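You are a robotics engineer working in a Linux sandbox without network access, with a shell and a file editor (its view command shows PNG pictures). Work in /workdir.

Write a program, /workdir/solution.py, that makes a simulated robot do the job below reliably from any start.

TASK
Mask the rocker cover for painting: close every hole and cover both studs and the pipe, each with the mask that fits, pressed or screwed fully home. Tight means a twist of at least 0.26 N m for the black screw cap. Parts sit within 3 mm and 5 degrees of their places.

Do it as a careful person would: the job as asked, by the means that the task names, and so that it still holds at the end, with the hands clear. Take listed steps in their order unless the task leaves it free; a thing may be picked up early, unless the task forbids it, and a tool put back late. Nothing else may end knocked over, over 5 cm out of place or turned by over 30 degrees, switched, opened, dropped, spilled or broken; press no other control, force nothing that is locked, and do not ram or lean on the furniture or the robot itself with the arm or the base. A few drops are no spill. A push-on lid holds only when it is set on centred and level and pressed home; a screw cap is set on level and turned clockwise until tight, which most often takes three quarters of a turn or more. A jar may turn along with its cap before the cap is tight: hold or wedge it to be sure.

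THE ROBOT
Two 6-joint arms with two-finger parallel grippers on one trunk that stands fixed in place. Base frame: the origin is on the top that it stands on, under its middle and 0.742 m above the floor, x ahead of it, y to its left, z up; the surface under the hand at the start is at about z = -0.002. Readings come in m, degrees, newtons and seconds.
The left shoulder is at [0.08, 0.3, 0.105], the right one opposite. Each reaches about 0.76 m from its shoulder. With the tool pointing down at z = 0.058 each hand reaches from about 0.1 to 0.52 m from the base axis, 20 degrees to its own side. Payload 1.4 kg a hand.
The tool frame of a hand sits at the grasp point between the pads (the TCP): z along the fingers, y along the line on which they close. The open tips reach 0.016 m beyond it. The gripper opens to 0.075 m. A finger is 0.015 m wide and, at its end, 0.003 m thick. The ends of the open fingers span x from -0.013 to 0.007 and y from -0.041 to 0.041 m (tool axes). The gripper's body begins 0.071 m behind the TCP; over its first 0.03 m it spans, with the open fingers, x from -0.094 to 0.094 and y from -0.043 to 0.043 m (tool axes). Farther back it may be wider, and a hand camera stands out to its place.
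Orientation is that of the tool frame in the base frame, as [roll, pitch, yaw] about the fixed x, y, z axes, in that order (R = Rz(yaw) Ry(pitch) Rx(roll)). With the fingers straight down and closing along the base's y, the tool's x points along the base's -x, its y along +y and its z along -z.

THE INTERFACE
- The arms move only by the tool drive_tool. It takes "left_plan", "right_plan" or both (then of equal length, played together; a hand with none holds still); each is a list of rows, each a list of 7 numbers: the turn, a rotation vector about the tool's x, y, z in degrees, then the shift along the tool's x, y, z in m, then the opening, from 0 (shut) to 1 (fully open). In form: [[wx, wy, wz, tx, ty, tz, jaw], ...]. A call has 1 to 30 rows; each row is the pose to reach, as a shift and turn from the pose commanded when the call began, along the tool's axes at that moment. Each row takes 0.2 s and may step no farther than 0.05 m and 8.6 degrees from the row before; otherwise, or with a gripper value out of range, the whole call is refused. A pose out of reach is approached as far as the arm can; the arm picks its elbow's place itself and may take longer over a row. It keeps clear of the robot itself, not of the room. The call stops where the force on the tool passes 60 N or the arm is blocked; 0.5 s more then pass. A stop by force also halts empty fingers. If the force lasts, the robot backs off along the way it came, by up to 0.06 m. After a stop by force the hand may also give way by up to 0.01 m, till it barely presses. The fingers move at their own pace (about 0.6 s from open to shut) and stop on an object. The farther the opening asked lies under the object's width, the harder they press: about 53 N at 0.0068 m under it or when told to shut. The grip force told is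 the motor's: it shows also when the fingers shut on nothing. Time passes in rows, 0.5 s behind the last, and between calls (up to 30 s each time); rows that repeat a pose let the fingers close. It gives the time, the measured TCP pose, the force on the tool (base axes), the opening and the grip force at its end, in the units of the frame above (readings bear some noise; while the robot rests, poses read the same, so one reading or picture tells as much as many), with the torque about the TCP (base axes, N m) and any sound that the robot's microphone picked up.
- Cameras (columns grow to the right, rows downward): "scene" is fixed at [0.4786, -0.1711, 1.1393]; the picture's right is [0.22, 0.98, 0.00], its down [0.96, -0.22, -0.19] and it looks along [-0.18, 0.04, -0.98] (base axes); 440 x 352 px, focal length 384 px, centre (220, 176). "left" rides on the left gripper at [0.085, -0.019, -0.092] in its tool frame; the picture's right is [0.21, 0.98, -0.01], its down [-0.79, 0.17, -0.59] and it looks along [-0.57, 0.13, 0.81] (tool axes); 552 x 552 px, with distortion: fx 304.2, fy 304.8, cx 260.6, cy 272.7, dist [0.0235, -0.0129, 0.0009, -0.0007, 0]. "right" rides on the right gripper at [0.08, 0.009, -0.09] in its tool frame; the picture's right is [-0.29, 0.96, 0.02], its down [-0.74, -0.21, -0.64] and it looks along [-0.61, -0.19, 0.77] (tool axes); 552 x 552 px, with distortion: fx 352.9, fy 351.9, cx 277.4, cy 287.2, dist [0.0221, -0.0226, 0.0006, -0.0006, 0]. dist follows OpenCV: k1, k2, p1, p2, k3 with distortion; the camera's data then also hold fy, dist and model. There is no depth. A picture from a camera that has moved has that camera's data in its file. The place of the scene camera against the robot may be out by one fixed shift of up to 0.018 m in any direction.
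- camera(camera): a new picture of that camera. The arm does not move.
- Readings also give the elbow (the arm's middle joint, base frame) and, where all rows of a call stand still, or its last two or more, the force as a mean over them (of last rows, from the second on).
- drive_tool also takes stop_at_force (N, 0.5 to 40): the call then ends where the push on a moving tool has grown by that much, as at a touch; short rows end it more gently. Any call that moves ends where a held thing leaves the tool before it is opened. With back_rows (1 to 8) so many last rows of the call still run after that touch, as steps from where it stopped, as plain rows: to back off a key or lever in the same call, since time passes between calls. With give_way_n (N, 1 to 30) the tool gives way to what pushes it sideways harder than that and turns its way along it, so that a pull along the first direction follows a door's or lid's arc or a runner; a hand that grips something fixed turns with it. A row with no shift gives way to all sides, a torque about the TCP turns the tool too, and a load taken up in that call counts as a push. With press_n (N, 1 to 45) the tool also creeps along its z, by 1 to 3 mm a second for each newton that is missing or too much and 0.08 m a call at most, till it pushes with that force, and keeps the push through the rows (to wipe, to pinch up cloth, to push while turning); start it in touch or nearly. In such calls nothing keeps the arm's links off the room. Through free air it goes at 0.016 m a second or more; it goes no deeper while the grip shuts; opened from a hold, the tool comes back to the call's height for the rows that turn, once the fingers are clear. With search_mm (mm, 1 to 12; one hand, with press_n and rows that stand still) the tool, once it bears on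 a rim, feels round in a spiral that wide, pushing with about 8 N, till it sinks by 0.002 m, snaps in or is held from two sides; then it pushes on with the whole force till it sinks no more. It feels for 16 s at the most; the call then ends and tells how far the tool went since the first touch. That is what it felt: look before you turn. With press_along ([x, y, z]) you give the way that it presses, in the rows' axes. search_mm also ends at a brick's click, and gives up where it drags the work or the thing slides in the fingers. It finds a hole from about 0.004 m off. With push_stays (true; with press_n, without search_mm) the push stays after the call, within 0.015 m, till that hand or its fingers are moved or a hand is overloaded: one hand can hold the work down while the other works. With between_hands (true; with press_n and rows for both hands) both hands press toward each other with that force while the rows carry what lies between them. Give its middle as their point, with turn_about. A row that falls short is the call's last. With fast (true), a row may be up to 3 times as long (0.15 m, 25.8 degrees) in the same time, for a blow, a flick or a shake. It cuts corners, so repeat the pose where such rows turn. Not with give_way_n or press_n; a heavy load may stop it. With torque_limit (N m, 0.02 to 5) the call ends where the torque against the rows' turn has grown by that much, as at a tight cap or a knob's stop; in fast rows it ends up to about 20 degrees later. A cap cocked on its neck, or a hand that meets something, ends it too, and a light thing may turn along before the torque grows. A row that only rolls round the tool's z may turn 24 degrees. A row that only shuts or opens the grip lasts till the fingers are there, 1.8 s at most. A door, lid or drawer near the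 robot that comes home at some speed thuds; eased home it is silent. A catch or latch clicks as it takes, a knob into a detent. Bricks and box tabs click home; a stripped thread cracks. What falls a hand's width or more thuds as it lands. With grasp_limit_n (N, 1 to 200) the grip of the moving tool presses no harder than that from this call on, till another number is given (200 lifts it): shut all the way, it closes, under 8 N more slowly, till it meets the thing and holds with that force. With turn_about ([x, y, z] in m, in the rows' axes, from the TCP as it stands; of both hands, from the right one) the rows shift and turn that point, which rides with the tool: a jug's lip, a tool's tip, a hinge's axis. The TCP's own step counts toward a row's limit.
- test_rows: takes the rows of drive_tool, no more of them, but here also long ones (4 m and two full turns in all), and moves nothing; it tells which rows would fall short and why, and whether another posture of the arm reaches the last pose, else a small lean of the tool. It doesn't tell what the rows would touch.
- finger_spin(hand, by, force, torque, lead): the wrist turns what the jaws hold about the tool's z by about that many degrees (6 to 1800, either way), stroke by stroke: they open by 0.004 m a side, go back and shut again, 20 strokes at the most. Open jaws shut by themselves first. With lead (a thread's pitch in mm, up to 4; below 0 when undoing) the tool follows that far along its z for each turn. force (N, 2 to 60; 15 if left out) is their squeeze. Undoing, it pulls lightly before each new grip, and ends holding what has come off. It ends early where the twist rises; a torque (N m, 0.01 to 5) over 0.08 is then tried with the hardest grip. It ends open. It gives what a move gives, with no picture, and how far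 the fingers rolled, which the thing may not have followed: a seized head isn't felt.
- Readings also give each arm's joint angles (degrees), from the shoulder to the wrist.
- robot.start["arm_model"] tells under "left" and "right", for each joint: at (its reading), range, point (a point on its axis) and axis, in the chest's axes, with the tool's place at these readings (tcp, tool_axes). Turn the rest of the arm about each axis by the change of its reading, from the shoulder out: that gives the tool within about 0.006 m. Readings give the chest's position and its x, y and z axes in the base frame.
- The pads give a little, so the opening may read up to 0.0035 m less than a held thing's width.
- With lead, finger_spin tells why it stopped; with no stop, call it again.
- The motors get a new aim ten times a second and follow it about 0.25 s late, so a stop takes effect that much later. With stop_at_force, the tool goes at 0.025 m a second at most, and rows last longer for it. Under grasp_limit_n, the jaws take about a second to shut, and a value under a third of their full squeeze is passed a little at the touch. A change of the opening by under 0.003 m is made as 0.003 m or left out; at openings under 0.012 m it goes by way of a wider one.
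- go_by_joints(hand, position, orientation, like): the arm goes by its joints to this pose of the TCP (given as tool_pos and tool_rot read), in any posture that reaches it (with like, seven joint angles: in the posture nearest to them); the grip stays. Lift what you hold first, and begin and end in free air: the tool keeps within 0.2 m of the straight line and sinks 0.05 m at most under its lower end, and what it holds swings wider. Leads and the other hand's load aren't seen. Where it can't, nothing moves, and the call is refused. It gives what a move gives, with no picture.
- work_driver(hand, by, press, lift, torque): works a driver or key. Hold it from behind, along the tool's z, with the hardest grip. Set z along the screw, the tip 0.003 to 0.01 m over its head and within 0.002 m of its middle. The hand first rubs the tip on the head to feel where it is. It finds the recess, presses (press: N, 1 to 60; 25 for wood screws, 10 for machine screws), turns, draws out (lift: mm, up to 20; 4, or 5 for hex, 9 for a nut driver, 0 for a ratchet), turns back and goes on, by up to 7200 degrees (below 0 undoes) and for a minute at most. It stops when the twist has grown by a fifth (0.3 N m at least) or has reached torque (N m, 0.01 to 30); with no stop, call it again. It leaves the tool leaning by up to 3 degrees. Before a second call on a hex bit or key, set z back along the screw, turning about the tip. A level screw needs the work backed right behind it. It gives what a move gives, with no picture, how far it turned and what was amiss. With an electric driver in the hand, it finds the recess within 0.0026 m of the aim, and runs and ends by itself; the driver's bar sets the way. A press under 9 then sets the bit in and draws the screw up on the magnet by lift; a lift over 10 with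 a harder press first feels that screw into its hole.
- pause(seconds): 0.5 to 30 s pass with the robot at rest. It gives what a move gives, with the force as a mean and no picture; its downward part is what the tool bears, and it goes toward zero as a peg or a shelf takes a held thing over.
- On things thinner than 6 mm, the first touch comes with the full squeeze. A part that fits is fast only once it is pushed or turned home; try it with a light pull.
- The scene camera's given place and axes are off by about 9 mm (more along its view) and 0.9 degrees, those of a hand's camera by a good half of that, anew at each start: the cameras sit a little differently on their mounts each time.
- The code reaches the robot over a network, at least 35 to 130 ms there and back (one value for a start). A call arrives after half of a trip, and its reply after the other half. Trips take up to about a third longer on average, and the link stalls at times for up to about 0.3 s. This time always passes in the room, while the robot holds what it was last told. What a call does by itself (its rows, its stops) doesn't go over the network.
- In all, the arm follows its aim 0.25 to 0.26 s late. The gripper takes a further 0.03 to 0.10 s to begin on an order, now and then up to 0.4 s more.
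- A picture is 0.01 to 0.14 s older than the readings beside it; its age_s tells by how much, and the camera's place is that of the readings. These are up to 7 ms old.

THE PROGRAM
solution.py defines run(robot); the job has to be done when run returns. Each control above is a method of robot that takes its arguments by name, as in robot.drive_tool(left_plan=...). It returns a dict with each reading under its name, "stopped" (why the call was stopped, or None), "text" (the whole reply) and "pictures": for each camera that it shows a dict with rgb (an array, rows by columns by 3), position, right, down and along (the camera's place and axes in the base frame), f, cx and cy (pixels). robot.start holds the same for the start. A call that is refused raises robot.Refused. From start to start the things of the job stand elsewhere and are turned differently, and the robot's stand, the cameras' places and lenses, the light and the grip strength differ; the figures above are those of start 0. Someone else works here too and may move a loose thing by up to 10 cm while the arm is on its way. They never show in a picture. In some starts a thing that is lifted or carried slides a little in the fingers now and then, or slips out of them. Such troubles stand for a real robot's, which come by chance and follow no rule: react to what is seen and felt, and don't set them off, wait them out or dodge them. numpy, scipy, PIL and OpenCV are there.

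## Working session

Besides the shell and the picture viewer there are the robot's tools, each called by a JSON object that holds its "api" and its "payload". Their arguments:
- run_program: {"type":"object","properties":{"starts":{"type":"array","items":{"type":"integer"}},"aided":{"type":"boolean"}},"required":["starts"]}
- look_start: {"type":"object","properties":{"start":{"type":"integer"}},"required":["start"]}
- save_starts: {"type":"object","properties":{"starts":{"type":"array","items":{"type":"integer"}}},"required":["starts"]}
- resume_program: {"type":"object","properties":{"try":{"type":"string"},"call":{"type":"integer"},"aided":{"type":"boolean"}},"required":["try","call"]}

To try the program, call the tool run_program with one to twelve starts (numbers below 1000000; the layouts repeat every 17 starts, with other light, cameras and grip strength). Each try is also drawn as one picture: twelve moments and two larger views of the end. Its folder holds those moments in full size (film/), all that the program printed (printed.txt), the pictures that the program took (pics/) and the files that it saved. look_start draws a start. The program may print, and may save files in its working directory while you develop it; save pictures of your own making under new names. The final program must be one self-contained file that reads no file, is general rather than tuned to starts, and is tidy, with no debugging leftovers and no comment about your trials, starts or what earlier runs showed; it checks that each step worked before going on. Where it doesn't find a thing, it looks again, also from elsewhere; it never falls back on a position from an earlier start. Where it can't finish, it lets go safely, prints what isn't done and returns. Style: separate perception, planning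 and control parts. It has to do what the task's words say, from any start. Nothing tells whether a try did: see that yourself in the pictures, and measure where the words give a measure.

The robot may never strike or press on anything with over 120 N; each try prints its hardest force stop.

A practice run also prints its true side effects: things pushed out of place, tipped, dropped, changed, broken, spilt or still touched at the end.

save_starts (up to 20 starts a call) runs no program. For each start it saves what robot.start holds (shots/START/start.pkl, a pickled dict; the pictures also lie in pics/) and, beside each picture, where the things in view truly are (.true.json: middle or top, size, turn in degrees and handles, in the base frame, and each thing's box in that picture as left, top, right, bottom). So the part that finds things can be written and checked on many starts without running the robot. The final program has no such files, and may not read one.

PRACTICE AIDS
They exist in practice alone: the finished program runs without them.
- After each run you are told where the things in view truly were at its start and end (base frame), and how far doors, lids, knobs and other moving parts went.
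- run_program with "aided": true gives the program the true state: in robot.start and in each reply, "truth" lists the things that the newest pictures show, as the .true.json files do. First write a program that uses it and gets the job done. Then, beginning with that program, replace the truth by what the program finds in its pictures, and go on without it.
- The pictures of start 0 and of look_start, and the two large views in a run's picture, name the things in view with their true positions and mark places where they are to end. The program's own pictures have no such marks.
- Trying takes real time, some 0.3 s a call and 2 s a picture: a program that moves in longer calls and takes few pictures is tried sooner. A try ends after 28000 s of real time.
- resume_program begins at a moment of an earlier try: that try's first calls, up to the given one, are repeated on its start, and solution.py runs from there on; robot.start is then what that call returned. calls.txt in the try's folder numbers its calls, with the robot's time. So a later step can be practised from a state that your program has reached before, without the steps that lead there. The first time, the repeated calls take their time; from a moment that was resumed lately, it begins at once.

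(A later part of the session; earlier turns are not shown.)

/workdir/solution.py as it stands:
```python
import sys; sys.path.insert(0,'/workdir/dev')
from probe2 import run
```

```bash
cd /workdir && ls && ls dev src && cat dev/solution_dev.py && cat dev/exp.py && cat dev/build.sh && wc -l src/*.py
```

```text
dev
pics
runs
shots
solution.py
src
start0
tmp
dev:
__pycache__
build.sh
calls.py
caselib.py
cases.py
core.py
core019.py
cover.py
dims.py
ed.py
exp.py
fit.py
guard.py
hist.py
kin.py
lab.py
lint.py
mc.py
mont.py
moves.py
old.py
pics.py
plot.py
presses.py
probe.py
probe2.py
prof.py
recs.py
refit.py
rp.py
seg.sh
show.py
snap.py
solution_dev.py
sum.sh
survey.py
t_blk.py
t_capsheet.py
t_conv.py
t_held.py
t_ho.py
t_inf.py
t_model.py
t_out.py
t_out2.py
t_q.py
t_seg.py
t_sq.py
tr.sh
two.py
vis.py
wrap.py

src:
00_geometry.py
05_dev.py
10_models.py
20_views.py
25_masks.py
27_bench.py
30_planning.py
35_grasps.py
40_control.py
50_task.py
55_job.py
import sys; sys.path.insert(0,'/workdir/dev')
from wrap import run
# experiments by start number (only starts saved under shots/)
import pickle,numpy as np,core
def number(R,among):
    for n in among:
        s=pickle.load(open(f'/workdir/shots/{n}/start.pkl','rb'))
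        if np.allclose(s['pictures']['scene']['position'],R.start['pictures']['scene']['position'],atol=1e-4): return n
def setup(R):
    if number(R,(40,41,43)) is not None:
        core.trace('EXP collar'); pg=core.pick_grasps; pick=core.Handler.pick; S={}
        def pick2(H,mask):
            S['f']=mask.failures==1
            try: pick(H,mask)
            finally: S['f']=False
        def pg2(*a):
            g=pg(*a); return g.priced(-30.*(g.part==core.COLLAR)*S.get('f',0))
        core.pick_grasps=pg2; core.Handler.pick=pick2
#!/bin/sh
# build.sh            -> dev/core.py (for experiments)
# build.sh final      -> also solution.py, without the DEV lines
cd /workdir; cat src/*.py > dev/core.py
if [ "$1" = final ]; then grep -v '# DEV$' dev/core.py > solution.py; fi
   231 src/00_geometry.py
     3 src/05_dev.py
   192 src/10_models.py
   349 src/20_views.py
   405 src/25_masks.py
   284 src/27_bench.py
   126 src/30_planning.py
   293 src/35_grasps.py
   223 src/40_control.py
   246 src/50_task.py
   453 src/55_job.py
  2805 total
```

```bash
cd /workdir && cat src/55_job.py
```

```text
class Handler:
    """Picks masks up, passes them from hand to hand and sets them down."""

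    def __init__(self, cell, planner):
        self.cell, self.bench, self.planner = cell, cell.bench, planner
        self.tries = 0

    def examine(self, arm, mask):
        """Fit the mask's pose to a new picture and to the last one of it. With each try, less is asked of the fit."""
        fit = self.bench.refit(mask, self.cell.look(arm))
        if min(fit.overlap, fit.merit - 0.25) < max(0.85 - 0.1 * mask.failures, 0.55):
            mask.oddness += max(2.2 - 2 * fit.overlap, 0.5)
            mask.pose = None
            raise Setback("there is no such mask where it seemed to be")
        if not self.bench.open_seats(mask.kind, self.bench.masks):
            raise Setback("it is not needed")

    def see_held(self, arm, is_pushed=False):
        """How the mask sits in the fingers by a new picture, or as before if that is unclear.

        A soft cap may give too little to be felt; it counts as held while it is seen there."""
        view = self.cell.look(arm, past_other_hand=True)
        view.slack = 0.05 * MM
        fit = fit_held(arm.load, view, arm.tool, arm.held, arm.opening, is_pushed)
        if not arm.is_gripping and (arm.load.plug or fit.overlap < 0.6):
            self.note_loss(arm)
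            raise Setback("it has slipped out of the fingers")
        return inverse(arm.tool) @ fit.pose if fit.overlap > 0.6 else arm.held

    def note_loss(self, arm):
        """Open the empty fingers, and look where their mask has gone."""
        point = arm.place_of(PAD_MIDDLE)
        point[2] = self.bench.floor_under(point)
        self.bench.masks.append(Mask(arm.load, point + 10 * MM * UP, point[2], 40 * MM, 0.0))
        arm.release()
        self.cell.get_clear(arm)
        self.cell.look(arm)
        self.cell.look_over_scene()

    @staticmethod
    def close_on(arm, kind, pose, grasp):
        """From in front of a mask, move the fingers round it, again if one of them catches, and grip."""
        tool, start = pose @ grasp.pose, arm.q
        pad = apply(tool, PAD_MIDDLE[None])[0]
        arm.jaw = grasp.opening
        for _ in range(2):
            arm.reach(tool @ shift(z=-18 * MM))
            arm.trim(PAD_MIDDLE, pad, tool[:3, 2], 2 * MM)
            arm.reach(tool, 2 * MM)
            if norm(arm.place_of(PAD_MIDDLE) - pad) < 6 * MM:
                break
        arm.trim(PAD_MIDDLE, pad, tool[:3, 2], 1 * MM)
        held = inverse(arm.tool) @ pose
        miss = apply(inverse(arm.tool), pad[None])[0] - PAD_MIDDLE
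        is_held = arm.grip(grasp.width, not kind.plug)
        trace("grip", miss / MM, grasp.width / MM, arm.opening / MM, arm.reading("gripper_force"))  # DEV
        if not is_held:
            arm.barred.append(start)
            arm.set_jaw(max(grasp.opening, arm.opening + FINGER_GAP))
            arm.reach(tool @ shift(z=-APPROACH))
            raise Setback("the fingers did not close on it as planned")
        arm.load, arm.held, arm.part = kind, shift(y=-miss[1]) @ held, grasp.part

    def pick(self, mask):
        cell = self.cell
        mask.patches, self.tries = [], mask.failures
        self.examine(cell.go_viewing(mask.point, (0.16, 0.26), (38, 65), (mask,)), mask)
        for _ in range(4):
            planned = mask.settled
            _, arm, grasp = self.planner.pick(mask.kind, planned, (mask,))
            if arm is None:
                raise Setback("no way to grip it")
            trace("plan", arm.hand, grasp.cost, grasp.part, grasp.opening / MM, grasp.pitch / DEG, (arm.model.joints(planned @ grasp.pose) / DEG).astype(int))  # DEV
            cell.approach(arm, planned @ grasp.pose @ shift(z=-APPROACH), planned @ grasp.pose, grasp.opening)
            self.examine(arm, mask)
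            pose = nearest_alike(mask.kind, mask.pose, planned)
            change = to_twist(inverse(planned @ grasp.pose) @ pose @ grasp.pose)
            in_reach = joint_room(arm.joints(pose @ grasp.pose @ shift(z=np.array([0, -18 * MM])))).min() > 0.5 * DEG
            if norm(change[:3]) < 8 * MM and norm(change[3:]) < 8 * DEG and in_reach:
                self.close_on(arm, mask.kind, pose, grasp)
                self.bench.masks.remove(mask)
                arm.rise(45 * MM)
                return
        raise Setback("its pose stays unclear")

    def hand_over(self, giver, pose, grasp):
        """Offer the held mask at a pose, and take it with the other hand."""
        cell, kind = self.cell, giver.load
        taker = cell.other(giver)
        cell.go(giver, giver.model.joints(pose @ inverse(giver.held)))
        taker.jaw = 55 * MM
        cell.approach(taker, pose @ grasp.pose @ shift(z=-APPROACH), pose @ grasp.pose)
        trace("handover", pose[:3, 3] / MM, (giver.q / DEG).astype(int), (taker.q / DEG).astype(int), grasp.pitch / DEG)  # DEV
        giver.held = self.see_held(giver)
        expected = giver.tool @ giver.held
        view = cell.look(taker, past_other_hand=True)
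        view.slack = 0.05 * MM
        near_side = int(apply(inverse(giver.tool), view.eye[None])[0, 1] > 0)
        view.hide([apply(giver.tool, solid) for solid in gripper_solids(giver.opening)[near_side:-1:2]], 1)
        doubt = 2 * MM + (reading_doubt(giver.q) + reading_doubt(taker.q)) / 2
        patch = Patch(view, kind, apply(expected, kind.middle[None])[0], 3 * doubt)
        shape, spread = held_shape(kind, giver.held, giver.opening), pose_spread(doubt / MM, 1.5)
        fit = fit_pose(shape, [patch], expected, near_to(expected, expected @ shift(*kind.middle), spread))
        trace("offered", kind, shape, fit, [patch], (fit.pose - expected)[:3, 3] / MM)  # DEV
        if fit.overlap < 0.4 or angle_between(fit.pose[:3, 2], pose[:3, 2]) > 15 * DEG:
            raise Setback("it is not offered as planned")
        wider = replace(grasp, opening=grasp.opening + FINGER_GAP)
        self.close_on(taker, kind, nearest_alike(kind, fit.pose, pose), wider)
        giver.release()
        giver.reach(giver.tool @ shift(z=-APPROACH))
        taker.reach(taker.tool @ shift(z=-20 * MM))

    def set_down(self, arm):
        tool, kind = self.planner.resting_place(arm), arm.load
        self.cell.approach(arm, shift(z=APPROACH) @ tool, tool)
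        arm.reach(shift(z=6 * MM) @ tool)
        arm.lower(np.zeros(3), tool[2, 3] - 5 * MM)
        point = apply(arm.tool @ arm.held, kind.middle[None])[0]
        self.bench.masks.append(Mask(kind, point, 0.0, 8 * MM, 0.0, failures=self.tries))
        trace("set down", kind.name, self.bench.masks[-1].point / MM)  # DEV
        arm.relax()
        arm.release()
        arm.rise(APPROACH)


class Fitter:
    """Puts held masks into their seats and makes them fast."""

    # Where to try for the seat, along and across the tool's x; the camera tells the first less well.
    SEARCH = MM * np.array([(0, 0), (0, 0), (1, 0), (-1, 0), (0, 1), (0, -1), (2, 0), (-2, 0),
                            (1.2, 1), (-1.2, -1), (1.2, -1), (-1.2, 1), (3, 0), (-3, 0)])
    # Pushes as force and sideways wiggle, in newtons.
    STRAIGHT_PUSHES = [(force, 0) for force in (13, 20, 27, 34, 41, PRESS_FORCE, PRESS_FORCE)]
    PLUG_PUSHES = [(6, 3), (12, 4), *STRAIGHT_PUSHES[1:], (20, 7), (27, 9), (34, 9), *STRAIGHT_PUSHES[-3:]]
    CAP_PUSHES = [(4, 2), (4, 2)]
    TIGHT_TORQUE = 0.45

    def __init__(self, cell, planner, handler):
        self.cell, self.planner, self.handler = cell, planner, handler

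    def bring_over(self, arm):
        """Carry the mask over a seat, and again if it has slipped on the way."""
        for _ in range(3):
            seat, home = self.planner.seat(arm)
            if home is None:
                break
            before, tool = arm.held, home @ inverse(arm.held)
            self.cell.approach(arm, shift(z=seat.kind.depth + HOVER) @ tool, tool)
            arm.held = self.handler.see_held(arm)
            if angle_between(before[:3, 2], arm.held[:3, 2]) < 4 * DEG:
                return seat, home
        raise Setback("it can't be brought over a seat")

    def try_entry(self, arm, seat, home, nudge):
        """Set the mask's end down on its seat; returns how far it sinks in."""
        kind = seat.kind
        tip, tool = apply(arm.held, kind.tip[None])[0], home @ inverse(arm.held)
        target = apply(seat.mouth, kind.tip[None])[0] + nudge @ unit(tool[:3, :2].T * [1, 1, 0])
        arm.reach(shift(z=kind.depth + 6 * MM) @ tool)
        arm.trim(tip, target, jacobian(arm.q, tip)[:3, 1], 0.5 * MM)
        arm.lower(tip, target[2] - 11 * MM)
        held = self.handler.see_held(arm, is_pushed=True)
        arm.held = arm.held if kind.is_screwed else held
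        trace("entry", seat, arm, nudge / MM)  # DEV
        return self.depth_in(arm, seat)

    @staticmethod
    def depth_in(arm, seat):
        return seat.point[2] - apply(arm.tool @ arm.held, seat.kind.tip[None])[0, 2]

    def insert(self, arm):
        """Put the held mask into a seat, press it as far as the grip allows and let go."""
        seat, home = self.bring_over(arm)
        seat.spin += to_twist(inverse(seat.home) @ home)[5]
        seat.failures += 1
        arm.heard = ""
        try:
            (self.set_on if seat.kind.is_screwed else self.feel_in)(arm, seat, home)
        except Setback:
            if not arm.has_snapped:
                raise
        seat.is_taken, seat.seen = True, home
        arm.relax()
        with self.listening(arm, seat):
            arm.release()
            arm.rise(APPROACH)
        self.inspect(arm, seat)

    @staticmethod
    @contextlib.contextmanager
    def listening(arm, seat):
        """However the steps within end, the sounds tell whether the seat's mask is fast."""
        try:
            yield
        finally:
            seat.is_fast = arm.has_snapped

    def set_on(self, arm, seat, home):
        """A screw cap sinks only a little into its neck, so it is first set on the rim to gauge its height."""
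        axis, rim = arm.held[:3, 2], np.inf
        for nudge in np.r_[[(0, 4 * MM)], self.SEARCH]:
            depth = self.try_entry(arm, seat, home, nudge)
            if depth > rim + 2.3 * MM:
                return
            rim = min(rim, depth)
            self.draw_back(arm, 5 * MM, axis)
        raise Setback("it does not find its seat")

    def feel_in(self, arm, seat, home):
        """Try one place after another until the mask sinks in."""
        axis, enough = arm.held[:3, 2], (3.0 if seat.kind.plug else 6.5) * MM
        for nudge in self.SEARCH:
            depth = self.try_entry(arm, seat, home, nudge)
            if not arm.has_snapped and depth < enough:
                self.settle_depth(arm, depth)
                enough = 2.5 * MM
            elif self.push_in(arm, seat, home):
                return
            self.draw_back(arm, max(depth, 0) + 4 * MM, axis)
        raise Setback("it does not find its seat")

    def draw_back(self, arm, height, axis):
        """Lift the mask off its seat, and see that it still has this axis in the fingers."""
        arm.rise(height)
        held = self.handler.see_held(arm)
        if angle_between(axis, held[:3, 2]) > 10 * DEG:
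            arm.held = held
            raise Setback("it has turned in the fingers")

    @staticmethod
    def settle_depth(arm, depth):
        """The mask rests on the rim: that tells how far from the camera it is."""
        sight = (arm.tool @ arm.held @ shift(*arm.load.middle) - arm.tool @ arm.model.mount())[:3, 3]
        error = sight * (depth - 0.5 * MM) / min(sight[2], -0.5 * norm(sight))
        arm.held = shift(*error @ arm.tool[:3, :3]) @ arm.held

    def push_in(self, arm, seat, home):
        """Push a mask on that seems to have entered; returns whether it has."""
        kind = seat.kind
        tool, tip = home @ inverse(arm.held), apply(arm.held, kind.tip[None])[0]
        self.press(arm, tool, tip, self.PLUG_PUSHES if kind.plug else self.CAP_PUSHES)
        if arm.has_snapped:
            return True
        arm.held = self.handler.see_held(arm, is_pushed=True)
        return self.depth_in(arm, seat) > 0.35 * kind.depth

    @staticmethod
    def press(arm, tool, point, pushes):
        """Give these pushes, each with a wiggle that frees caught edges, until the mask snaps home."""
        with contextlib.suppress(Stopped):
            for force, wiggle in itertools.takewhile(lambda _: not arm.has_snapped, pushes):
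                q = arm.joints(shift(z=arm.tool[2, 3] - tool[2, 3]) @ tool)
                force = min(force, press_limit(q, point))
                aims = [press_aim(q, point, force, way, 0.1 * way[0]) for way in circle(wiggle, 4) if wiggle]
                arm.command([*aims, press_aim(q, point, force)], 0.6, rest=1)
                trace("press", force, (arm.tool - tool)[2, 3] / MM, arm.heard)  # DEV
        arm.command([arm.joints(shift(z=arm.tool[2, 3] - tool[2, 3]) @ tool)], 0.6)

    def inspect(self, arm, seat):
        """Look how a mask sits in its seat. One that is fast is never taken out again."""
        view = self.cell.look(arm)
        fit = fit_seated(seat.kind, view, seat.home)
        seat.seen = fit.pose
        if seat.kind.is_screwed and seat.height > 3 * MM:
            seat.is_fast = False
        if not seat.is_fast and (fit.overlap < 0.55 or seat.tilt > (8 if seat.kind.plug else 12) * DEG):
            self.cell.bench.unseat(seat)
            self.cell.bench.note_masks(view)
            raise Setback("it does not sit straight in its seat")

    def make_fast(self, seat):
        arm = self.screw(seat) if seat.kind.is_screwed else self.press_from_above(seat)
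        arm.jaw = 50 * MM
        arm.rise(APPROACH)
        self.inspect(arm, seat)

    def press_from_above(self, seat):
        cell = self.cell
        options = [(*pressing(cell.space(arm, (seat,), alone=True), seat, arm.q), arm) for arm in cell.arms]
        _, tool, touch, arm = min(options, key=lambda option: option[0])
        if tool is None:
            raise Setback("no way to press it")
        arm.jaw, arm.heard = 0.0, ""
        cell.approach(arm, shift(z=seat.kind.depth + HOVER) @ tool, tool)
        self.inspect(arm, seat)
        top = apply(tool, touch[None])[0]
        with self.listening(arm, seat):
            arm.reach(shift(z=seat.height + 6 * MM) @ tool)
            arm.trim(touch, top + seat.height * UP, jacobian(arm.q, touch)[:3, 1], 0.8 * MM)
            arm.lower(touch, top[2] - 4 * MM)
            self.press(arm, shift(*(arm.place_of(touch) - top)[:2]) @ tool, touch, self.STRAIGHT_PUSHES)
            arm.rise(8 * MM)
        return arm

    def screw(self, seat):
        """Turn the cap clockwise, stroke by stroke, until the twist has grown well beyond tight."""
        cell, torques, turned = self.cell, [0.05], 0.0
        arm = max(cell.arms, key=lambda arm: screwing(cell.space(arm, (seat,), alone=True), seat)[2])
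        arm.width = seat.kind.holds[0].widths[0][1]
        while not seat.is_fast:
            tool, stroke, _ = screwing(cell.space(arm, (seat,), alone=True), seat)
            if stroke == 0 or turned > 7 * np.pi:
                raise Setback("it can't be turned tight")
            arm.jaw = arm.width + 3 * FINGER_GAP
            cell.approach(arm, arm.raised(tool, 30 * MM), tool)
            self.inspect(arm, seat)
            tool = shift(z=np.clip(seat.height, 0, 7 * MM) + 1 * MM) @ tool
            self.grip_bar(arm, tool)
            turned += self.turn_cap(arm, seat, tool, stroke, torques)
            arm.relax()
            arm.release()
            arm.rise(22 * MM)
        return arm

    def turn_cap(self, arm, seat, tool, stroke, torques):
        """One stroke, in steps that shorten as the twist grows over that of the free cap; returns its angle."""
        axis, spin = apply(inverse(tool), seat.point[None])[0], seat.spin
        angle, step = 0.0, 3 * DEG
        while angle < stroke and not seat.is_fast:
            angle = min(angle + step, stroke)
            goal = turned_about(shift(z=arm.tool[2, 3] - tool[2, 3]) @ tool, seat.point, -angle * UP)
            arm.command([press_aim(arm.joints(goal), axis, 6.0)], rest=0)
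            seat.spin = spin - angle + to_twist(arm.tool @ inverse(goal))[5]
            torque = arm.reading("wrist_torque")[2]
            twist = torque - max(np.median(torques), 0)
            torques.append(min(torque, 0.3))
            trace("screw", angle / DEG, torque, arm.heard) if twist > 0.06 or angle == stroke else 0  # DEV
            seat.is_fast = twist > self.TIGHT_TORQUE
            step = 3 * DEG if twist > 0.1 else min(2 * step, (7.5 if seat.height < 2.5 * MM else 15) * DEG)
        return angle

    @staticmethod
    def grip_bar(arm, tool):
        for lift in (0.0, 3 * MM):
            arm.reach(shift(z=lift) @ tool, 2.5 * MM)
            arm.trim(PAD_MIDDLE, apply(tool, PAD_MIDDLE[None])[0], UP, 1.5 * MM)
            if arm.grip(arm.width):
                return
            arm.release()
        raise Setback("the fingers did not close on its bar")


# ======================================================================================
# The job
# ======================================================================================

class Job:
    """Takes the masks one by one, and gets over setbacks by looking again and planning anew."""

    def __init__(self, cell):
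        self.cell, self.bench = cell, cell.bench
        self.planner = Planner(cell)
        self.handler = Handler(cell, self.planner)
        self.fitter = Fitter(cell, self.planner, self.handler)

    def attempt(self, name, step, *arguments):
        """Run a step, planning anew where a way is barred. After a setback, bring the hands into free air."""
        for plans_left in reversed(range(10)):
            try:
                step(*arguments)
                return True
            except (Setback, self.cell.robot.Refused) as setback:
                trace("SETBACK", name, setback)  # DEV
                if not (plans_left and isinstance(setback, Barred)):
                    print(f"{name}: {setback}")
                    break
        for arm in self.cell.arms:
            with contextlib.suppress(Setback, self.cell.robot.Refused):
                self.cell.get_clear(arm)
        return False

    def advance(self, arm):
        """Take the held mask one step on its way."""
        arm.held = self.handler.see_held(arm)
        if arm.part in (ENDS, COLLAR):
            return self.handler.set_down(arm)
        part, pitch = grip_of(arm.load, arm.held)
        if part == TOP and abs(pitch) < SIDEWAYS:
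            if self.planner.seat(arm)[1] is not None:
                return self.fitter.insert(arm)
        elif plan := self.planner.handover(arm):
            return self.handler.hand_over(arm, *plan)
        return self.handler.set_down(arm)

    def deliver(self):
        """Empty the hands: into a seat if it can be done, and else onto the bench."""
        steps = [self.advance] * 6 + [self.handler.set_down] * 6 + [Arm.release] * 2
        while steps and any(arm.load for arm in self.cell.arms):
            arm = next(arm for arm in self.cell.arms if arm.load)
            del steps[:1 if self.attempt(arm.load.name, steps[0], arm) else 2]

    def secure(self, seat):
        """Make a mask fast that has been put in. If it stays high, it is to be taken out again."""
        for _ in range(3):
            if seat.is_taken and not seat.is_fast:
                self.attempt(seat.kind.name, self.fitter.make_fast, seat)
        if seat.is_taken and not seat.is_fast and seat.height > 4 * MM and seat.failures < 4:
            self.bench.unseat(seat)

    def next_mask(self, patience):
        colours = {seat.kind.colour for seat in self.bench.seats if seat.is_wanted}
        masks = [mask for mask in self.bench.masks
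                 if mask.kind.colour in colours and mask.oddness + 0.5 * mask.failures < patience]
        order = self.bench.kinds.index
        return min(masks, key=lambda mask: (order(mask.kind), mask.oddness + mask.failures), default=None)

    def work(self):
        """Fit masks until all seats are taken; the longer the search, the less likely ones are tried."""
        searches, patience = self.cell.searches(), LIKELY
        for _ in range(90):
            wanted = [seat for seat in self.bench.seats if seat.is_wanted]
            if not wanted:
                return
            mask = self.next_mask(patience)
            if mask is None:
                search = next(searches, None)
                if search is None:
                    return
                trace("search", search[1])  # DEV
                self.attempt("search", *search)
                patience += 0.1
                continue
            mask.failures += 1
            trace("next", mask.kind.name, mask.point / MM, mask.oddness, mask.failures)  # DEV
            self.attempt(mask.kind.name, self.handler.pick, mask)
            self.deliver()
            for seat in wanted:
                self.secure(seat)
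            if any(seat.is_taken for seat in wanted):
                searches, patience = self.cell.searches(), LIKELY

    def report(self):
        for seat in self.bench.seats:
            if not seat.is_fast:
                state = "is not fully home" if seat.is_taken else "is not fitted"
                print(f"Not done: the {seat.kind.name} at x = {seat.point[0]:.2f}, y = {seat.point[1]:.2f} {state}.")
        if all(seat.is_fast for seat in self.bench.seats):
            print("All masks are home.")


def run(robot):
    cell = Cell(robot)
    try:
        cell.calibrate()
    except (Setback, robot.Refused) as setback:
        print(f"Not done: no mask is fitted, since {setback}.")
        return
    job = Job(cell)
    job.attempt("boards", cell.look_at_boards)
    job.work()
    for arm in cell.arms:
        job.attempt("parking", cell.park, arm, 80)
    job.report()
```

```bash
cd /workdir && cat src/35_grasps.py src/40_control.py
```

```text
@dataclass
class Grasps:
    """Ways to grip a mask, with the tool's poses in the mask's frame. An index gives some or one."""
    pose: np.ndarray
    width: np.ndarray
    spin: np.ndarray
    pitch: np.ndarray
    part: np.ndarray
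    opening: np.ndarray
    cost: np.ndarray

    def __getitem__(self, index):
        return Grasps(*(values[index] for values in vars(self).values()))

    def priced(self, cost):
        """Those that stay possible with this further cost, cheapest first."""
        total = self.cost + cost
        return replace(self, cost=total)[np.argsort(total)[:np.isfinite(total).sum()]]


def grip_point(kind, hold, width, pitch):
    """Where the pads go: the hold's middle, or nearer the end so that the fingers clear a collar.

    None where there is no such place."""
    if not kind.plug:
        return hold.middle
    brim = np.sqrt(kind.width ** 2 - width ** 2) / 2
    if pitch < 95 * DEG:
        extent = 5 * MM * abs(np.sin(pitch)) + 6 * MM * np.cos(pitch)
    else:
        extent = (6 * MM - brim * np.cos(pitch)) / np.sin(pitch)
    lack = extent - np.abs(kind.head[0][:, 2] - hold.middle[2]).min()
    room = (kind.height - hold.middle[2] if hold.part == TOP else hold.middle[2]) - 2 * MM
    slide = max(min(lack + COLLAR_GAP, room - 1.5 * MM), lack + 1 * MM, 0)
    return hold.middle + UP * (slide if hold.part == TOP else -slide) if slide <= max(room, 0) else None


def proper_grips(kind):
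    """Grips at the mask's holds. A positive pitch turns its free end toward the hand's camera, where it shows well."""
    for hold in kind.holds:
        pitches = PITCHES if hold.part == TOP else PITCHES[PITCHES > 0]
        for (spin, width), pitch in itertools.product(hold.widths, pitches):
            point = grip_point(kind, hold, width, pitch)
            if point is not None:
                pads = shift(*point) @ turn("z", spin) @ turn("y", np.pi * (hold.part == TOP) - pitch)
                cost = (1.5 if pitch > 0 else 4) * pitch ** 2 if hold.part == TOP else 0.5 * (pitch - 80 * DEG) ** 2
                cost += 8 * max(pitch - 100 * DEG, 0) + (width > hold.widths[0][1])
                yield pads, width, spin, pitch, hold.part, cost


def makeshift_grips(kind):
    for spin, side in itertools.product(YAWS, (-1, 1)):
        pads = shift(*kind.middle + kind.tip) @ turn("z", spin) @ turn("x", side * np.pi / 2)
        yield pads, kind.height, spin, 0.0, ENDS, 0.0
    if kind.plug:
        _, across, heights = kind.head[0].T
        for spin, pitch in itertools.product((0.0, np.pi) if kind.is_keyed else YAWS, np.linspace(0, np.pi, 19)):
            pads = shift(z=heights.mean()) @ turn("z", spin) @ turn("y", np.pi - pitch)
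            yield pads, np.ptp(across), spin, pitch, COLLAR, 5.0


def all_grasps(kind):
    pads, width, spin, pitch, part, cost = map(np.array, zip(*proper_grips(kind), *makeshift_grips(kind)))
    return Grasps(pads @ shift(*-PAD_MIDDLE), width, spin, pitch, part, width + 2 * FINGER_GAP, cost)


def posture_cost(q):
    """Low for postures with room in all joints and the tool near upright; infinite if out of reach."""
    room = joint_room(q)
    lean = 1 + np.cos(q[..., 1:4].sum(-1)) * np.cos(q[..., 4])
    cost = 0.8 * np.exp(-np.maximum(room, 0) / (6 * DEG)) + 2 * lean + 0.04 * q[..., 5] ** 2
    return np.where(room > JOINT_MARGIN, cost + reading_doubt(q) / (3 * MM), np.inf)


def crowding_cost(gaps, least):
    """Grows as the gaps close, and steeply where the hand would brush past something."""
    cost = 2.5 * np.exp(-np.maximum(gaps, 0) / (3 * MM)) + np.maximum(-gaps, 0) * 8 / MM
    return np.where(gaps > least, cost, np.inf)


def approach_cost(space, tools, starts, openings, least=0.5 * MM, limit=400):
    """Cost of moving straight from the starts to these tool poses; infinite where it can't be done."""
    q = space.model.joints(np.array([tools, starts]))
    cost = posture_cost(q).mean(0) + np.nan_to_num(space.bar_cost(q[1]))
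    cost[np.argsort(cost)[limit:]] = np.inf
    openings = np.broadcast_to(openings, cost.shape)
    for opening in np.unique(openings):
        gaps = np.full(len(cost), 1.0)
        for share in (0.0, 0.3, 1.0):
            live = np.isfinite(cost) & (openings == opening) & (gaps > least)
            gaps[live] = np.minimum(gaps[live], space.clearance((q[0] + share * (q[1] - q[0]))[live], opening))
        cost += crowding_cost(gaps, least)
        cost[live] += np.maximum(*(space.guard_cost(end[live], opening) for end in q))
    return cost


def pick_grasps(space, kind, pose):
    """The grasps by which this arm can take a resting mask, drawn back where the fingertips would meet its floor."""
    grasps = all_grasps(kind)
    grasps = grasps[(pose @ grasps.pose)[:, 2, 2] < -0.6]
    across, along, ahead, height = (pose @ grasps.pose)[:, 2].T
    end, low, high, thickness = FINGER_SECTIONS[0]
    tips = height + end * ahead + np.minimum(low * across, high * across)
    tips -= np.abs(along) * (grasps.opening / 2 + thickness)
    points = apply(pose, kind.points)
    lack = max(points[:, 2].min(), top_under(space.blocks, points.mean(0), -5 * MM)) + 2 * MM - tips
    grasps.pose = grasps.pose @ shift(z=np.clip(lack / ahead, -2.5 * MM, 0))
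    tools = pose @ grasps.pose
    wide, narrow = (approach_cost(space, tools, tools @ shift(z=-APPROACH), grasps.opening - less, -4 * MM)
                    for less in (0, FINGER_GAP))
    is_tight = narrow + 2.5 < wide
    return replace(grasps, opening=grasps.opening - FINGER_GAP * is_tight).priced(np.minimum(wide, narrow + 2.5))


def press_aim(q, point, force, sideways=(0, 0), twist=0.0):
    """Commanded angles at which the soft joints stay in posture q while a point of the tool presses down."""
    return q + np.r_[sideways, -force, 0, 0, twist] @ jacobian(q, point) / JOINT_STIFFNESS


def press_limit(q, point):
    """The hardest push that the arm can give in this posture."""
    forces = np.arange(PRESS_FORCE + 1)
    aims = q + np.outer(forces, press_aim(q, point, 1.0) - q)
    return np.max(forces[(joint_room(aims) > 0) & (np.abs(aims - q).max(1) < 27 * DEG)], initial=0)


def seating(space, seat, held, opening, near=None):
    """Cost and home pose of the best way to seat a mask that sits at `held` in the tool frame."""
    homes = seat.home @ turn("z", YAWS[:1] if seat.kind.is_keyed and opening else YAWS)
    tools = homes @ inverse(held)
    q = space.model.joints(tools)
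    cost = approach_cost(space, tools, shift(z=seat.kind.depth + HOVER) @ tools, opening, limit=20)
    for index in np.flatnonzero(np.isfinite(cost)):
        cost[index] += 0.12 * (PRESS_FORCE - press_limit(q[index], held[:3, 3]))
        cost[index] += 0.0 if near is None else 0.3 * norm(q[index] - near)
    return cost.min(), homes[cost.argmin()] if np.isfinite(cost.min()) else None


def seating_costs(space, seat, grasps):
    """Cost of seating a mask with each of these grasps."""
    costs = {}
    keys = list(zip(grasps.part, grasps.pitch, grasps.spin * (not seat.kind.is_round)))
    for index, key in enumerate(keys):
        if key[0] == TOP and key[1] < SIDEWAYS and key not in costs:
            costs[key] = seating(space, seat, inverse(grasps.pose[index]), grasps.width[index] + 2 * FINGER_GAP)[0]
    return np.array([costs.get(key, np.inf) for key in keys])


def pressing(space, seat, near):
    """Cost, tool pose and touching point of the best way to press a mask home with shut fingers."""
    options, over_plug = [], shift(*0.7 * seat.home[:3, :3] @ seat.kind.tip)
    for pitch in PITCHES[PITCHES < SIDEWAYS]:
        touch = np.array([np.interp(pitch, [-0.01, 0.01], FINGER_SECTIONS[0, 2:0:-1]), 0, FINGER_SECTIONS[0, 0]])
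        held = shift(*touch) @ turn("y", pitch - np.pi) @ shift(z=-seat.kind.height)
        cost, home = seating(space, seat, held, 0.0, near)
        if home is not None:
            options.append((cost + pitch ** 2, over_plug @ home @ inverse(held), touch))
    return min(options, key=lambda option: option[0], default=(np.inf, None, None))


def screwing(space, seat):
    """Tool pose at which to grip a screw cap, and how far to turn it so that it can be gripped again."""
    grasps = all_grasps(seat.kind)
    grasps = grasps[(grasps.part == TOP) & (np.abs(grasps.pitch) < 25 * DEG) & (grasps.width == grasps.width.min())]
    tools = seat.home @ turn("z", -YAWS) @ grasps.pose[:, None]
    flat = tools.reshape(-1, 4, 4)
    free = np.isfinite(approach_cost(space, flat, shift(z=12 * MM) @ flat, grasps.opening[0])).reshape(len(tools), -1)
    runs = np.cumprod([np.roll(free, -step, 1) for step in range(len(YAWS))], 0).sum(0) - 1
    strokes = [max((step for step in range(run + 1) if runs[:, step].max() >= 3), default=0) for run in runs[:, 0]]
    best = np.argmax(np.minimum(strokes, 6) - 10 * np.abs(grasps.pitch) - 10 * np.equal(strokes, 0))
    return tools[best, 0], YAWS[strokes[best]], free.mean()


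def meeting(giver, taker, held, width, grasps, random):
    """Pose in the air at which one arm can pass a mask to the other and the grasp to take it by, or None."""
    givers_hand = moved_balls(inverse(held), hand_balls(width + FINGER_GAP, giver.model.mount()[:3, 3]))
    takers_hand = hand_balls(grasps.opening.min(), taker.model.mount()[:3, 3])
    gaps = ball_gaps(moved_balls(grasps.pose, takers_hand), givers_hand)
    grasps = grasps.priced(2 * crowding_cost(gaps - 2 * MM, 0.0))[:80]
    count = 1500
    places = random.uniform([0.2, -0.12, 0.1], [0.4, 0.12, 0.17], (count, 3))
    outward = np.arctan2(*(places - giver.model.base()[:3, 3]).T[1::-1])
    swing, lean, roll = random.uniform([-50, 10, -115], [50, 80, 115], (count, 3)).T * DEG
    tools = shift(*places.T) @ turn("z", outward) @ turn("y", np.pi - lean) @ turn("x", swing) @ turn("z", roll)
    giving = approach_cost(giver, tools, tools @ shift(z=-APPROACH), width + 2 * FINGER_GAP, 20 * MM, count)
    poses, giving = (tools @ held)[np.isfinite(giving)], (giving + 8 * places[:, 2])[np.isfinite(giving)]
    tools = poses[:, None] @ grasps.pose
    ends, starts = (taker.model.joints(tools @ shift(z=-back)) for back in (0, APPROACH))
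    taking = np.maximum(posture_cost(ends), posture_cost(starts)) + np.nan_to_num(taker.bar_cost(starts))
    cost = giving[:, None] + grasps.cost + taking
    for i, j in zip(*np.unravel_index(np.argsort(cost, axis=None)[:min(60, np.isfinite(cost).sum())], cost.shape)):
        beside = replace(taker, other=giver.balls(giver.model.joints(poses[i] @ inverse(held)), width))
        if beside.clearance(starts[i, j][None], grasps.opening[j]) > 10 * MM:
            return poses[i], grasps[j]
    return None


def grip_of(kind, held):
    """The part by which the fingers hold a mask, and the angle from its axis to theirs."""
    if abs(held[1, 2]) > 0.7:
        return ENDS, 0.0
    is_high = apply(inverse(held), PAD_MIDDLE[None])[0, 2] > kind.height / 2
    return TOP if is_high else FOOT, np.arctan2(-held[0, 2], -held[2, 2])


class Planner:
    """Chooses a mask's way to its seat: straight, from hand to hand, or by way of a better place."""

    HANDOVER_COST, RELAY_COST = 3.0, 14.0

    def __init__(self, cell):
        self.cell, self.bench = cell, cell.bench

    def seat_bias(self, arm, seat):
        """Each arm leaves to the other the seats that lie on the other's side."""
        return 8 * INWARD[arm.hand] * (seat.point[1] - self.bench.cover[1, 3]) + seat.failures

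    def finishing_costs(self, arm, kind, grasps, without=()):
        """For each grasp, the cost of seating the mask in the handiest seat."""
        costs = np.full(len(grasps.cost), np.inf)
        for seat in self.bench.open_seats(kind, without):
            space = self.cell.space(arm, (seat, *without), alone=True)
            costs = np.minimum(costs, seating_costs(space, seat, grasps) + self.seat_bias(arm, seat))
        return costs

    def taking_grasps(self, arm, kind, part=TOP, without=()):
        grasps = all_grasps(kind)
        grasps = grasps[grasps.part == part]
        return grasps.priced(self.finishing_costs(arm, kind, grasps, without) if part == TOP else 0.0)

    def pick(self, kind, pose, without=()):
        """Cost, arm and grasp of the best way to take a mask at this pose."""
        options, passing = [], {}

        def passing_cost(taker):
            if taker not in passing:
                passing[taker] = np.min(self.taking_grasps(taker, kind, TOP, without).cost, initial=np.inf)
            return self.HANDOVER_COST + passing[taker]

        for arm in self.cell.arms:
            grasps = pick_grasps(self.cell.space(arm, without, alone=True), kind, pose)
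            if len(grasps.cost):
                further = self.finishing_costs(arm, kind, grasps, without)
                sideways = (grasps.part == TOP) & (grasps.pitch > SIDEWAYS)
                for is_passed, taker in ((grasps.part == FOOT, self.cell.other(arm)), (sideways, arm)):
                    if is_passed.any():
                        further[is_passed] = passing_cost(taker)
                grasp = grasps.priced(np.minimum(further, self.RELAY_COST))[0]
                options.append((grasp.cost, arm, grasp))
        return min(options, key=lambda option: option[0], default=(np.inf, None, None))

    def seat(self, arm):
        """Seat and home pose for the mask that the arm holds; the pose is None if it reaches none."""
        options = []
        for seat in self.bench.open_seats(arm.load):
            space = self.cell.space(arm, (seat,), alone=True)
            cost, home = seating(space, seat, arm.held, arm.width + 2 * FINGER_GAP, arm.q)
            options.append((cost + self.seat_bias(arm, seat), seat, home))
        return min(options, key=lambda option: option[0], default=(np.inf, None, None))[1:]

    def handover(self, giver):
        """Where and how to pass on a mask that can't be seated as it is held, or None.

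        The other hand takes the free end: the top in order to seat it, or the foot in order to give it back."""
        kind, taker = giver.load, self.cell.other(giver)
        part = grip_of(kind, giver.held)[0]
        if not len(self.taking_grasps(giver if part == TOP else taker, kind).cost):
            return None
        grasps = self.taking_grasps(taker, kind, FOOT if part == TOP else TOP)
        spaces = (self.cell.space(arm, alone=True) for arm in (giver, taker))
        return meeting(*spaces, giver.held, giver.opening, grasps, self.cell.random)

    def resting_place(self, arm, count=12000):
        """Tool pose at which to set the held mask down, upright or lying, so that it can be taken well."""
        kind, space, random = arm.load, self.cell.space(arm, alone=True), self.cell.random
        pitch = grip_of(kind, arm.held)[1]
        lean = pitch if abs(pitch) < SIDEWAYS else np.clip(pitch - np.sign(pitch) * np.pi / 2, -1, 1)
        attitude = turn("y", np.pi - lean)
        hand = moved_balls(attitude, space.hand(arm.width))
        height = max(-apply(attitude @ arm.held, kind.points)[:, 2].min(), 2 * MM - (hand[:, 2] - hand[:, 3]).min())
        spots = random.uniform([0.1, -0.6, 0.0], [0.55, 0.6, 0.0], (count, 3))
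        spots = spots[depth_among(self.bench.surfaces, spots) > 25 * MM]
        spots = spots[block_distances(space.blocks, spots)[0].min(1) > kind.radius + 18 * MM]
        tools = shift(*(spots + height * UP).T) @ turn("z", random.uniform(0, 2 * np.pi, len(spots))) @ attitude
        cost = approach_cost(space, tools, shift(z=APPROACH) @ tools, arm.width + 2 * FINGER_GAP, limit=count)
        tools, cost = tools[np.isfinite(cost)], cost[np.isfinite(cost)]
        if not len(tools):
            raise Setback("no place to set it down")
        reaches = [norm((tools - each.model.base())[:, :2, 3]) for each in self.cell.arms]
        handy = np.concatenate([np.argsort(cost + 25 * np.abs(reach - 0.3))[:3] for reach in reaches])
        return tools[min(handy, key=lambda index: cost[index] + min(self.pick(kind, tools[index] @ arm.held)[0], 50))]


# ======================================================================================
# Control
# ======================================================================================

class Stopped(Setback):
    """The robot ended a move early."""


class Arm:
    """Drives one arm. It keeps count of the commanded joint angles, since the soft joints
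    rest short of them, and learns by how much they do so in each direction."""

    ROW_SHIFT, ROW_TURN, ROWS_PER_CALL = 45 * MM, 8 * DEG, 21
    SETTLING_ROWS = 3

    def __init__(self, robot, readings, hand):
        self.robot, self.readings, self.hand = robot, readings, hand
        self.root, self.heard = ARM_ROOTS[hand], ""
        self.model = ArmModel(self.root, inverse(self.read_pose) @ reported_pose(self.picture()))
        self.aim, self.jaw = self.q, self.opening
        self.play = np.outer([-1, 1], [0.35, 1.1, 0.8, 0.6, 0.8, 0.75]) * DEG
        self.correction = np.eye(4)
        self.load, self.held, self.part, self.width = None, None, TOP, 0.0
        self.team, self.barred, self.pace = [self], [], 1.0

    # Readings

    def reading(self, name):
        return np.array(self.readings[f"{self.hand}_{name}"], float)

    @property
    def read_pose(self):
        rotation = Rotation.from_euler("xyz", self.reading("tool_rot"), degrees=True)
        return to_pose(np.r_[self.reading("tool_pos"), rotation.as_rotvec()])

    @property
    def q(self):
        """The joints' angles; the tool's pose tells them more finely, where it leaves no doubt."""
        side = INWARD[self.hand]
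        angles = (np.delete(self.reading("joint angles"), 2) - [0, 0, 0, 0, 90, 0]) * [side, 1, 1, 1, side, side] * DEG
        solved = solve_joints(inverse(self.root) @ self.read_pose)
        return solved if np.abs(solved - angles).max() < 0.5 * DEG else angles

    @property
    def opening(self):
        return float(self.reading("opening"))

    @property
    def is_gripping(self):
        return self.opening > 3 * MM and self.reading("gripper_force") > 0.7

    @property
    def has_snapped(self):
        """Whether a mask has been heard to go home, and not to come out again."""
        return self.heard.rfind("snap") > self.heard.rfind("pop")

    @property
    def tool(self):
        """The tool's true pose, as far as it is known."""
        return self.model.tool(self.q, self.aim - self.q) @ self.correction

    def joints(self, tool):
        return self.model.joints(tool @ inverse(self.correction), self.aim - self.q)

    def picture(self):
        return self.note(self.robot.camera(camera=self.hand))["pictures"][self.hand]

    # Moves

    def plan(self, aims):
        """Rows for these commanded angles, as drive_tool takes them."""
        twists = to_twist(inverse(forward(self.aim)) @ forward(np.array(aims)))
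        rows = np.c_[twists[:, 3:] / DEG, twists[:, :3], np.full(len(aims), min(self.jaw / FULL_OPENING, 1.0))]
        return {f"{self.hand}_plan": rows.tolist()}

    def steps(self, aims, pace):
        """Commanded angles, one for each row, that lead through these postures."""
        rows = [self.aim]
        for aim in aims:
            if not np.isfinite(aim).all():
                raise Setback("out of reach")
            aim = np.clip(aim, JOINT_LOW, JOINT_HIGH)
            poses = forward(np.linspace(rows[-1], aim, 21))
            twists = to_twist(inverse(poses[:-1]) @ poses[1:]) * 20 / pace
            count = max(norm(twists[:, :3]).max() / self.ROW_SHIFT, norm(twists[:, 3:]).max() / self.ROW_TURN)
            rows += list(np.linspace(rows[-1], aim, int(count) + 2)[1:])
        return rows[1:]

    def can_travel(self, postures, onward):
        """Whether the robot's own guard lets the arm through these postures, and on to the further ones."""
        rows = self.steps(self.led_through(postures), 1.0)
        rows = rows[::-1][::1 + len(rows) // 28][::-1] + [self.led_through([postures[-1], q])[-1] for q in onward]
        text = self.note(self.robot.test_rows(**self.plan(rows)))["text"]
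        if "would meet" in text: trace("test", text[text.index("(") + 1:][:75])  # DEV
        return "would meet" not in text

    def command(self, aims, pace=1.0, rest=SETTLING_ROWS, **options):
        """Send the commanded angles through these postures."""
        rows = self.steps(aims, pace)
        rows += ([self.aim] + rows)[-1:] * rest
        for batch in np.array_split(rows, 1 + (len(rows) - 1) // self.ROWS_PER_CALL):
            reply = self.note(self.robot.drive_tool(**self.plan(batch), **options))
            self.aim = batch[-1]
            if reply["stopped"] or "out of reach" in reply["text"]:
                trace("stopped", reply["stopped"], [line for line in reply["text"].split("\n") if "reach" in line])  # DEV
                for arm in self.team:
                    arm.regain_aim()
                raise Stopped(reply["stopped"] or "the arm fell short")

    def note(self, reply):
        self.readings.update(reply)
        self.heard += str(reply.get("heard") or "")
        return reply

    def regain_aim(self):
        """After a stop the commanded pose is unknown: command the present one anew."""
        self.aim = self.q
        try:
            self.note(self.robot.go_by_joints(
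                hand=self.hand, position=self.reading("tool_pos").tolist(),
                orientation=self.reading("tool_rot").tolist(), like=self.reading("joint angles").tolist()))
        except self.robot.Refused as refusal:
            print(f"The {self.hand} arm keeps its aim: {refusal}")

    def led(self, goal):
        """Commanded angles that bring the joints to `goal` in spite of their play."""
        change = goal - self.q
        return np.where(np.abs(change) < 0.04 * DEG, self.aim, goal + np.where(change > 0, self.play[1], self.play[0]))

    def led_through(self, postures):
        """Commanded angles for a series of postures. Before a single move the play is taken up, to keep it straight."""
        if len(postures) == 1:
            return self.led(postures[0]) - np.outer([0.9, 0.0], postures[0] - self.q)
        return postures + np.where(postures[-1] > postures[-2], self.play[1], self.play[0])

    def travel(self, postures, pace=1.0):
        """Go through postures in free air and come to rest in the last."""
        before = ([self.q] + list(postures))[-2]
        self.command(self.led_through(postures), pace)
        if np.abs(self.aim - self.q).max() > 4 * DEG:
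            trace("lag", (self.aim - self.q) / DEG, self.reading("contact_force"))  # DEV
            self.regain_aim()
            return
        moved = np.outer([-1, 1], self.q - before) > 0.15 * DEG
        lead = np.clip(self.aim - self.q, -2.5 * DEG, 2.5 * DEG)
        self.play = np.where(moved, 0.6 * self.play + 0.4 * lead, self.play)

    def reach(self, tool, tolerance=np.inf, pace=0.5):
        """Move to a near pose, and again while the tool is farther from it than the tolerance."""
        for _ in range(3):
            self.travel([self.joints(tool)], pace)
            if norm((self.tool - tool)[:3, 3]) < tolerance:
                break

    def place_of(self, point):
        return apply(self.tool, point[None])[0]

    def trim(self, point, target, axis, tolerance):
        """Bring a point of the tool onto a line by the two light wrist joints."""
        across = np.linalg.svd(axis[None])[2][1:]
        for attempt in range(8):
            miss = across @ (target - self.place_of(point))
            if norm(miss) < tolerance * (1 + attempt / 8):
                return
            change = np.zeros(6)
            change[3:5] = np.linalg.lstsq(across @ jacobian(self.q, point)[:3, 3:5], miss, rcond=0.1)[0]
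            lead = np.clip(np.sign(change) * (self.aim - self.q), 0.45 * DEG, 1.2 * DEG)
            aim = self.q + np.clip(0.9 * change, -4 * DEG, 4 * DEG) + np.sign(change) * lead
            self.command([np.where(np.abs(change) > 2.2 * tolerance, aim, self.aim)], rest=1)

    def lower(self, point, level):
        """Move a point of the tool down to a level or until it is held up.

        Only the shoulder turns, so that the other joints stick and the aim sideways is kept."""
        for step in range(5):
            before, aim = self.q, self.aim.copy()
            angle = (level - self.place_of(point)[2]) / jacobian(before, point)[2, 1]
            if angle < 0.3 * DEG:
                return
            aim[1] = max(aim[1], before[1] + self.play[1, 1]) + np.clip(angle, 0.7 * DEG, (1.1 if step else 1.6) * DEG)
            self.command([aim], 0.15, rest=1)
            if step and self.q[1] - before[1] < 0.45 * DEG:
                return

    def raised(self, tool, height):
        """A pose above this one, as upright as the arm's reach allows."""
        axis = np.cross(unit(tool[:3, 3] - self.model.base()[:3, 3]), UP)
        for lean in np.array([0, 3, 6, 10, 15, 25]) * DEG:
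            goal = shift(z=height) @ turned_about(tool, tool[:3, 3], axis * lean)
            if joint_room(self.joints(goal)) > 0.5 * DEG:
                return goal
        return shift(z=height) @ tool

    def rise(self, height):
        self.reach(self.raised(self.tool, height))

    def relax(self):
        """Take the strain out of the joints."""
        with contextlib.suppress(Stopped):
            self.command([self.q], 0.5, rest=1)

    def set_jaw(self, opening):
        self.jaw = opening
        self.command([], rest=5)

    def grip(self, width, is_soft=False):
        """Close the fingers; returns whether they may hold something this wide.

        A soft thing hardly resists, so they close on it in two steps and only part of the way."""
        self.width = width
        if not is_soft:
            self.set_jaw(0.0)
            return self.is_gripping and width - 5 * MM < self.opening < width + 2 * MM
        for opening in (width + 0.5 * MM, 0.72 * width):
            with contextlib.suppress(Stopped):
                self.set_jaw(opening)
        return self.opening < width + 2 * MM

    def release(self):
        self.load = None
        self.set_jaw(max(self.width + 2 * FINGER_GAP, self.opening + FINGER_GAP))
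```

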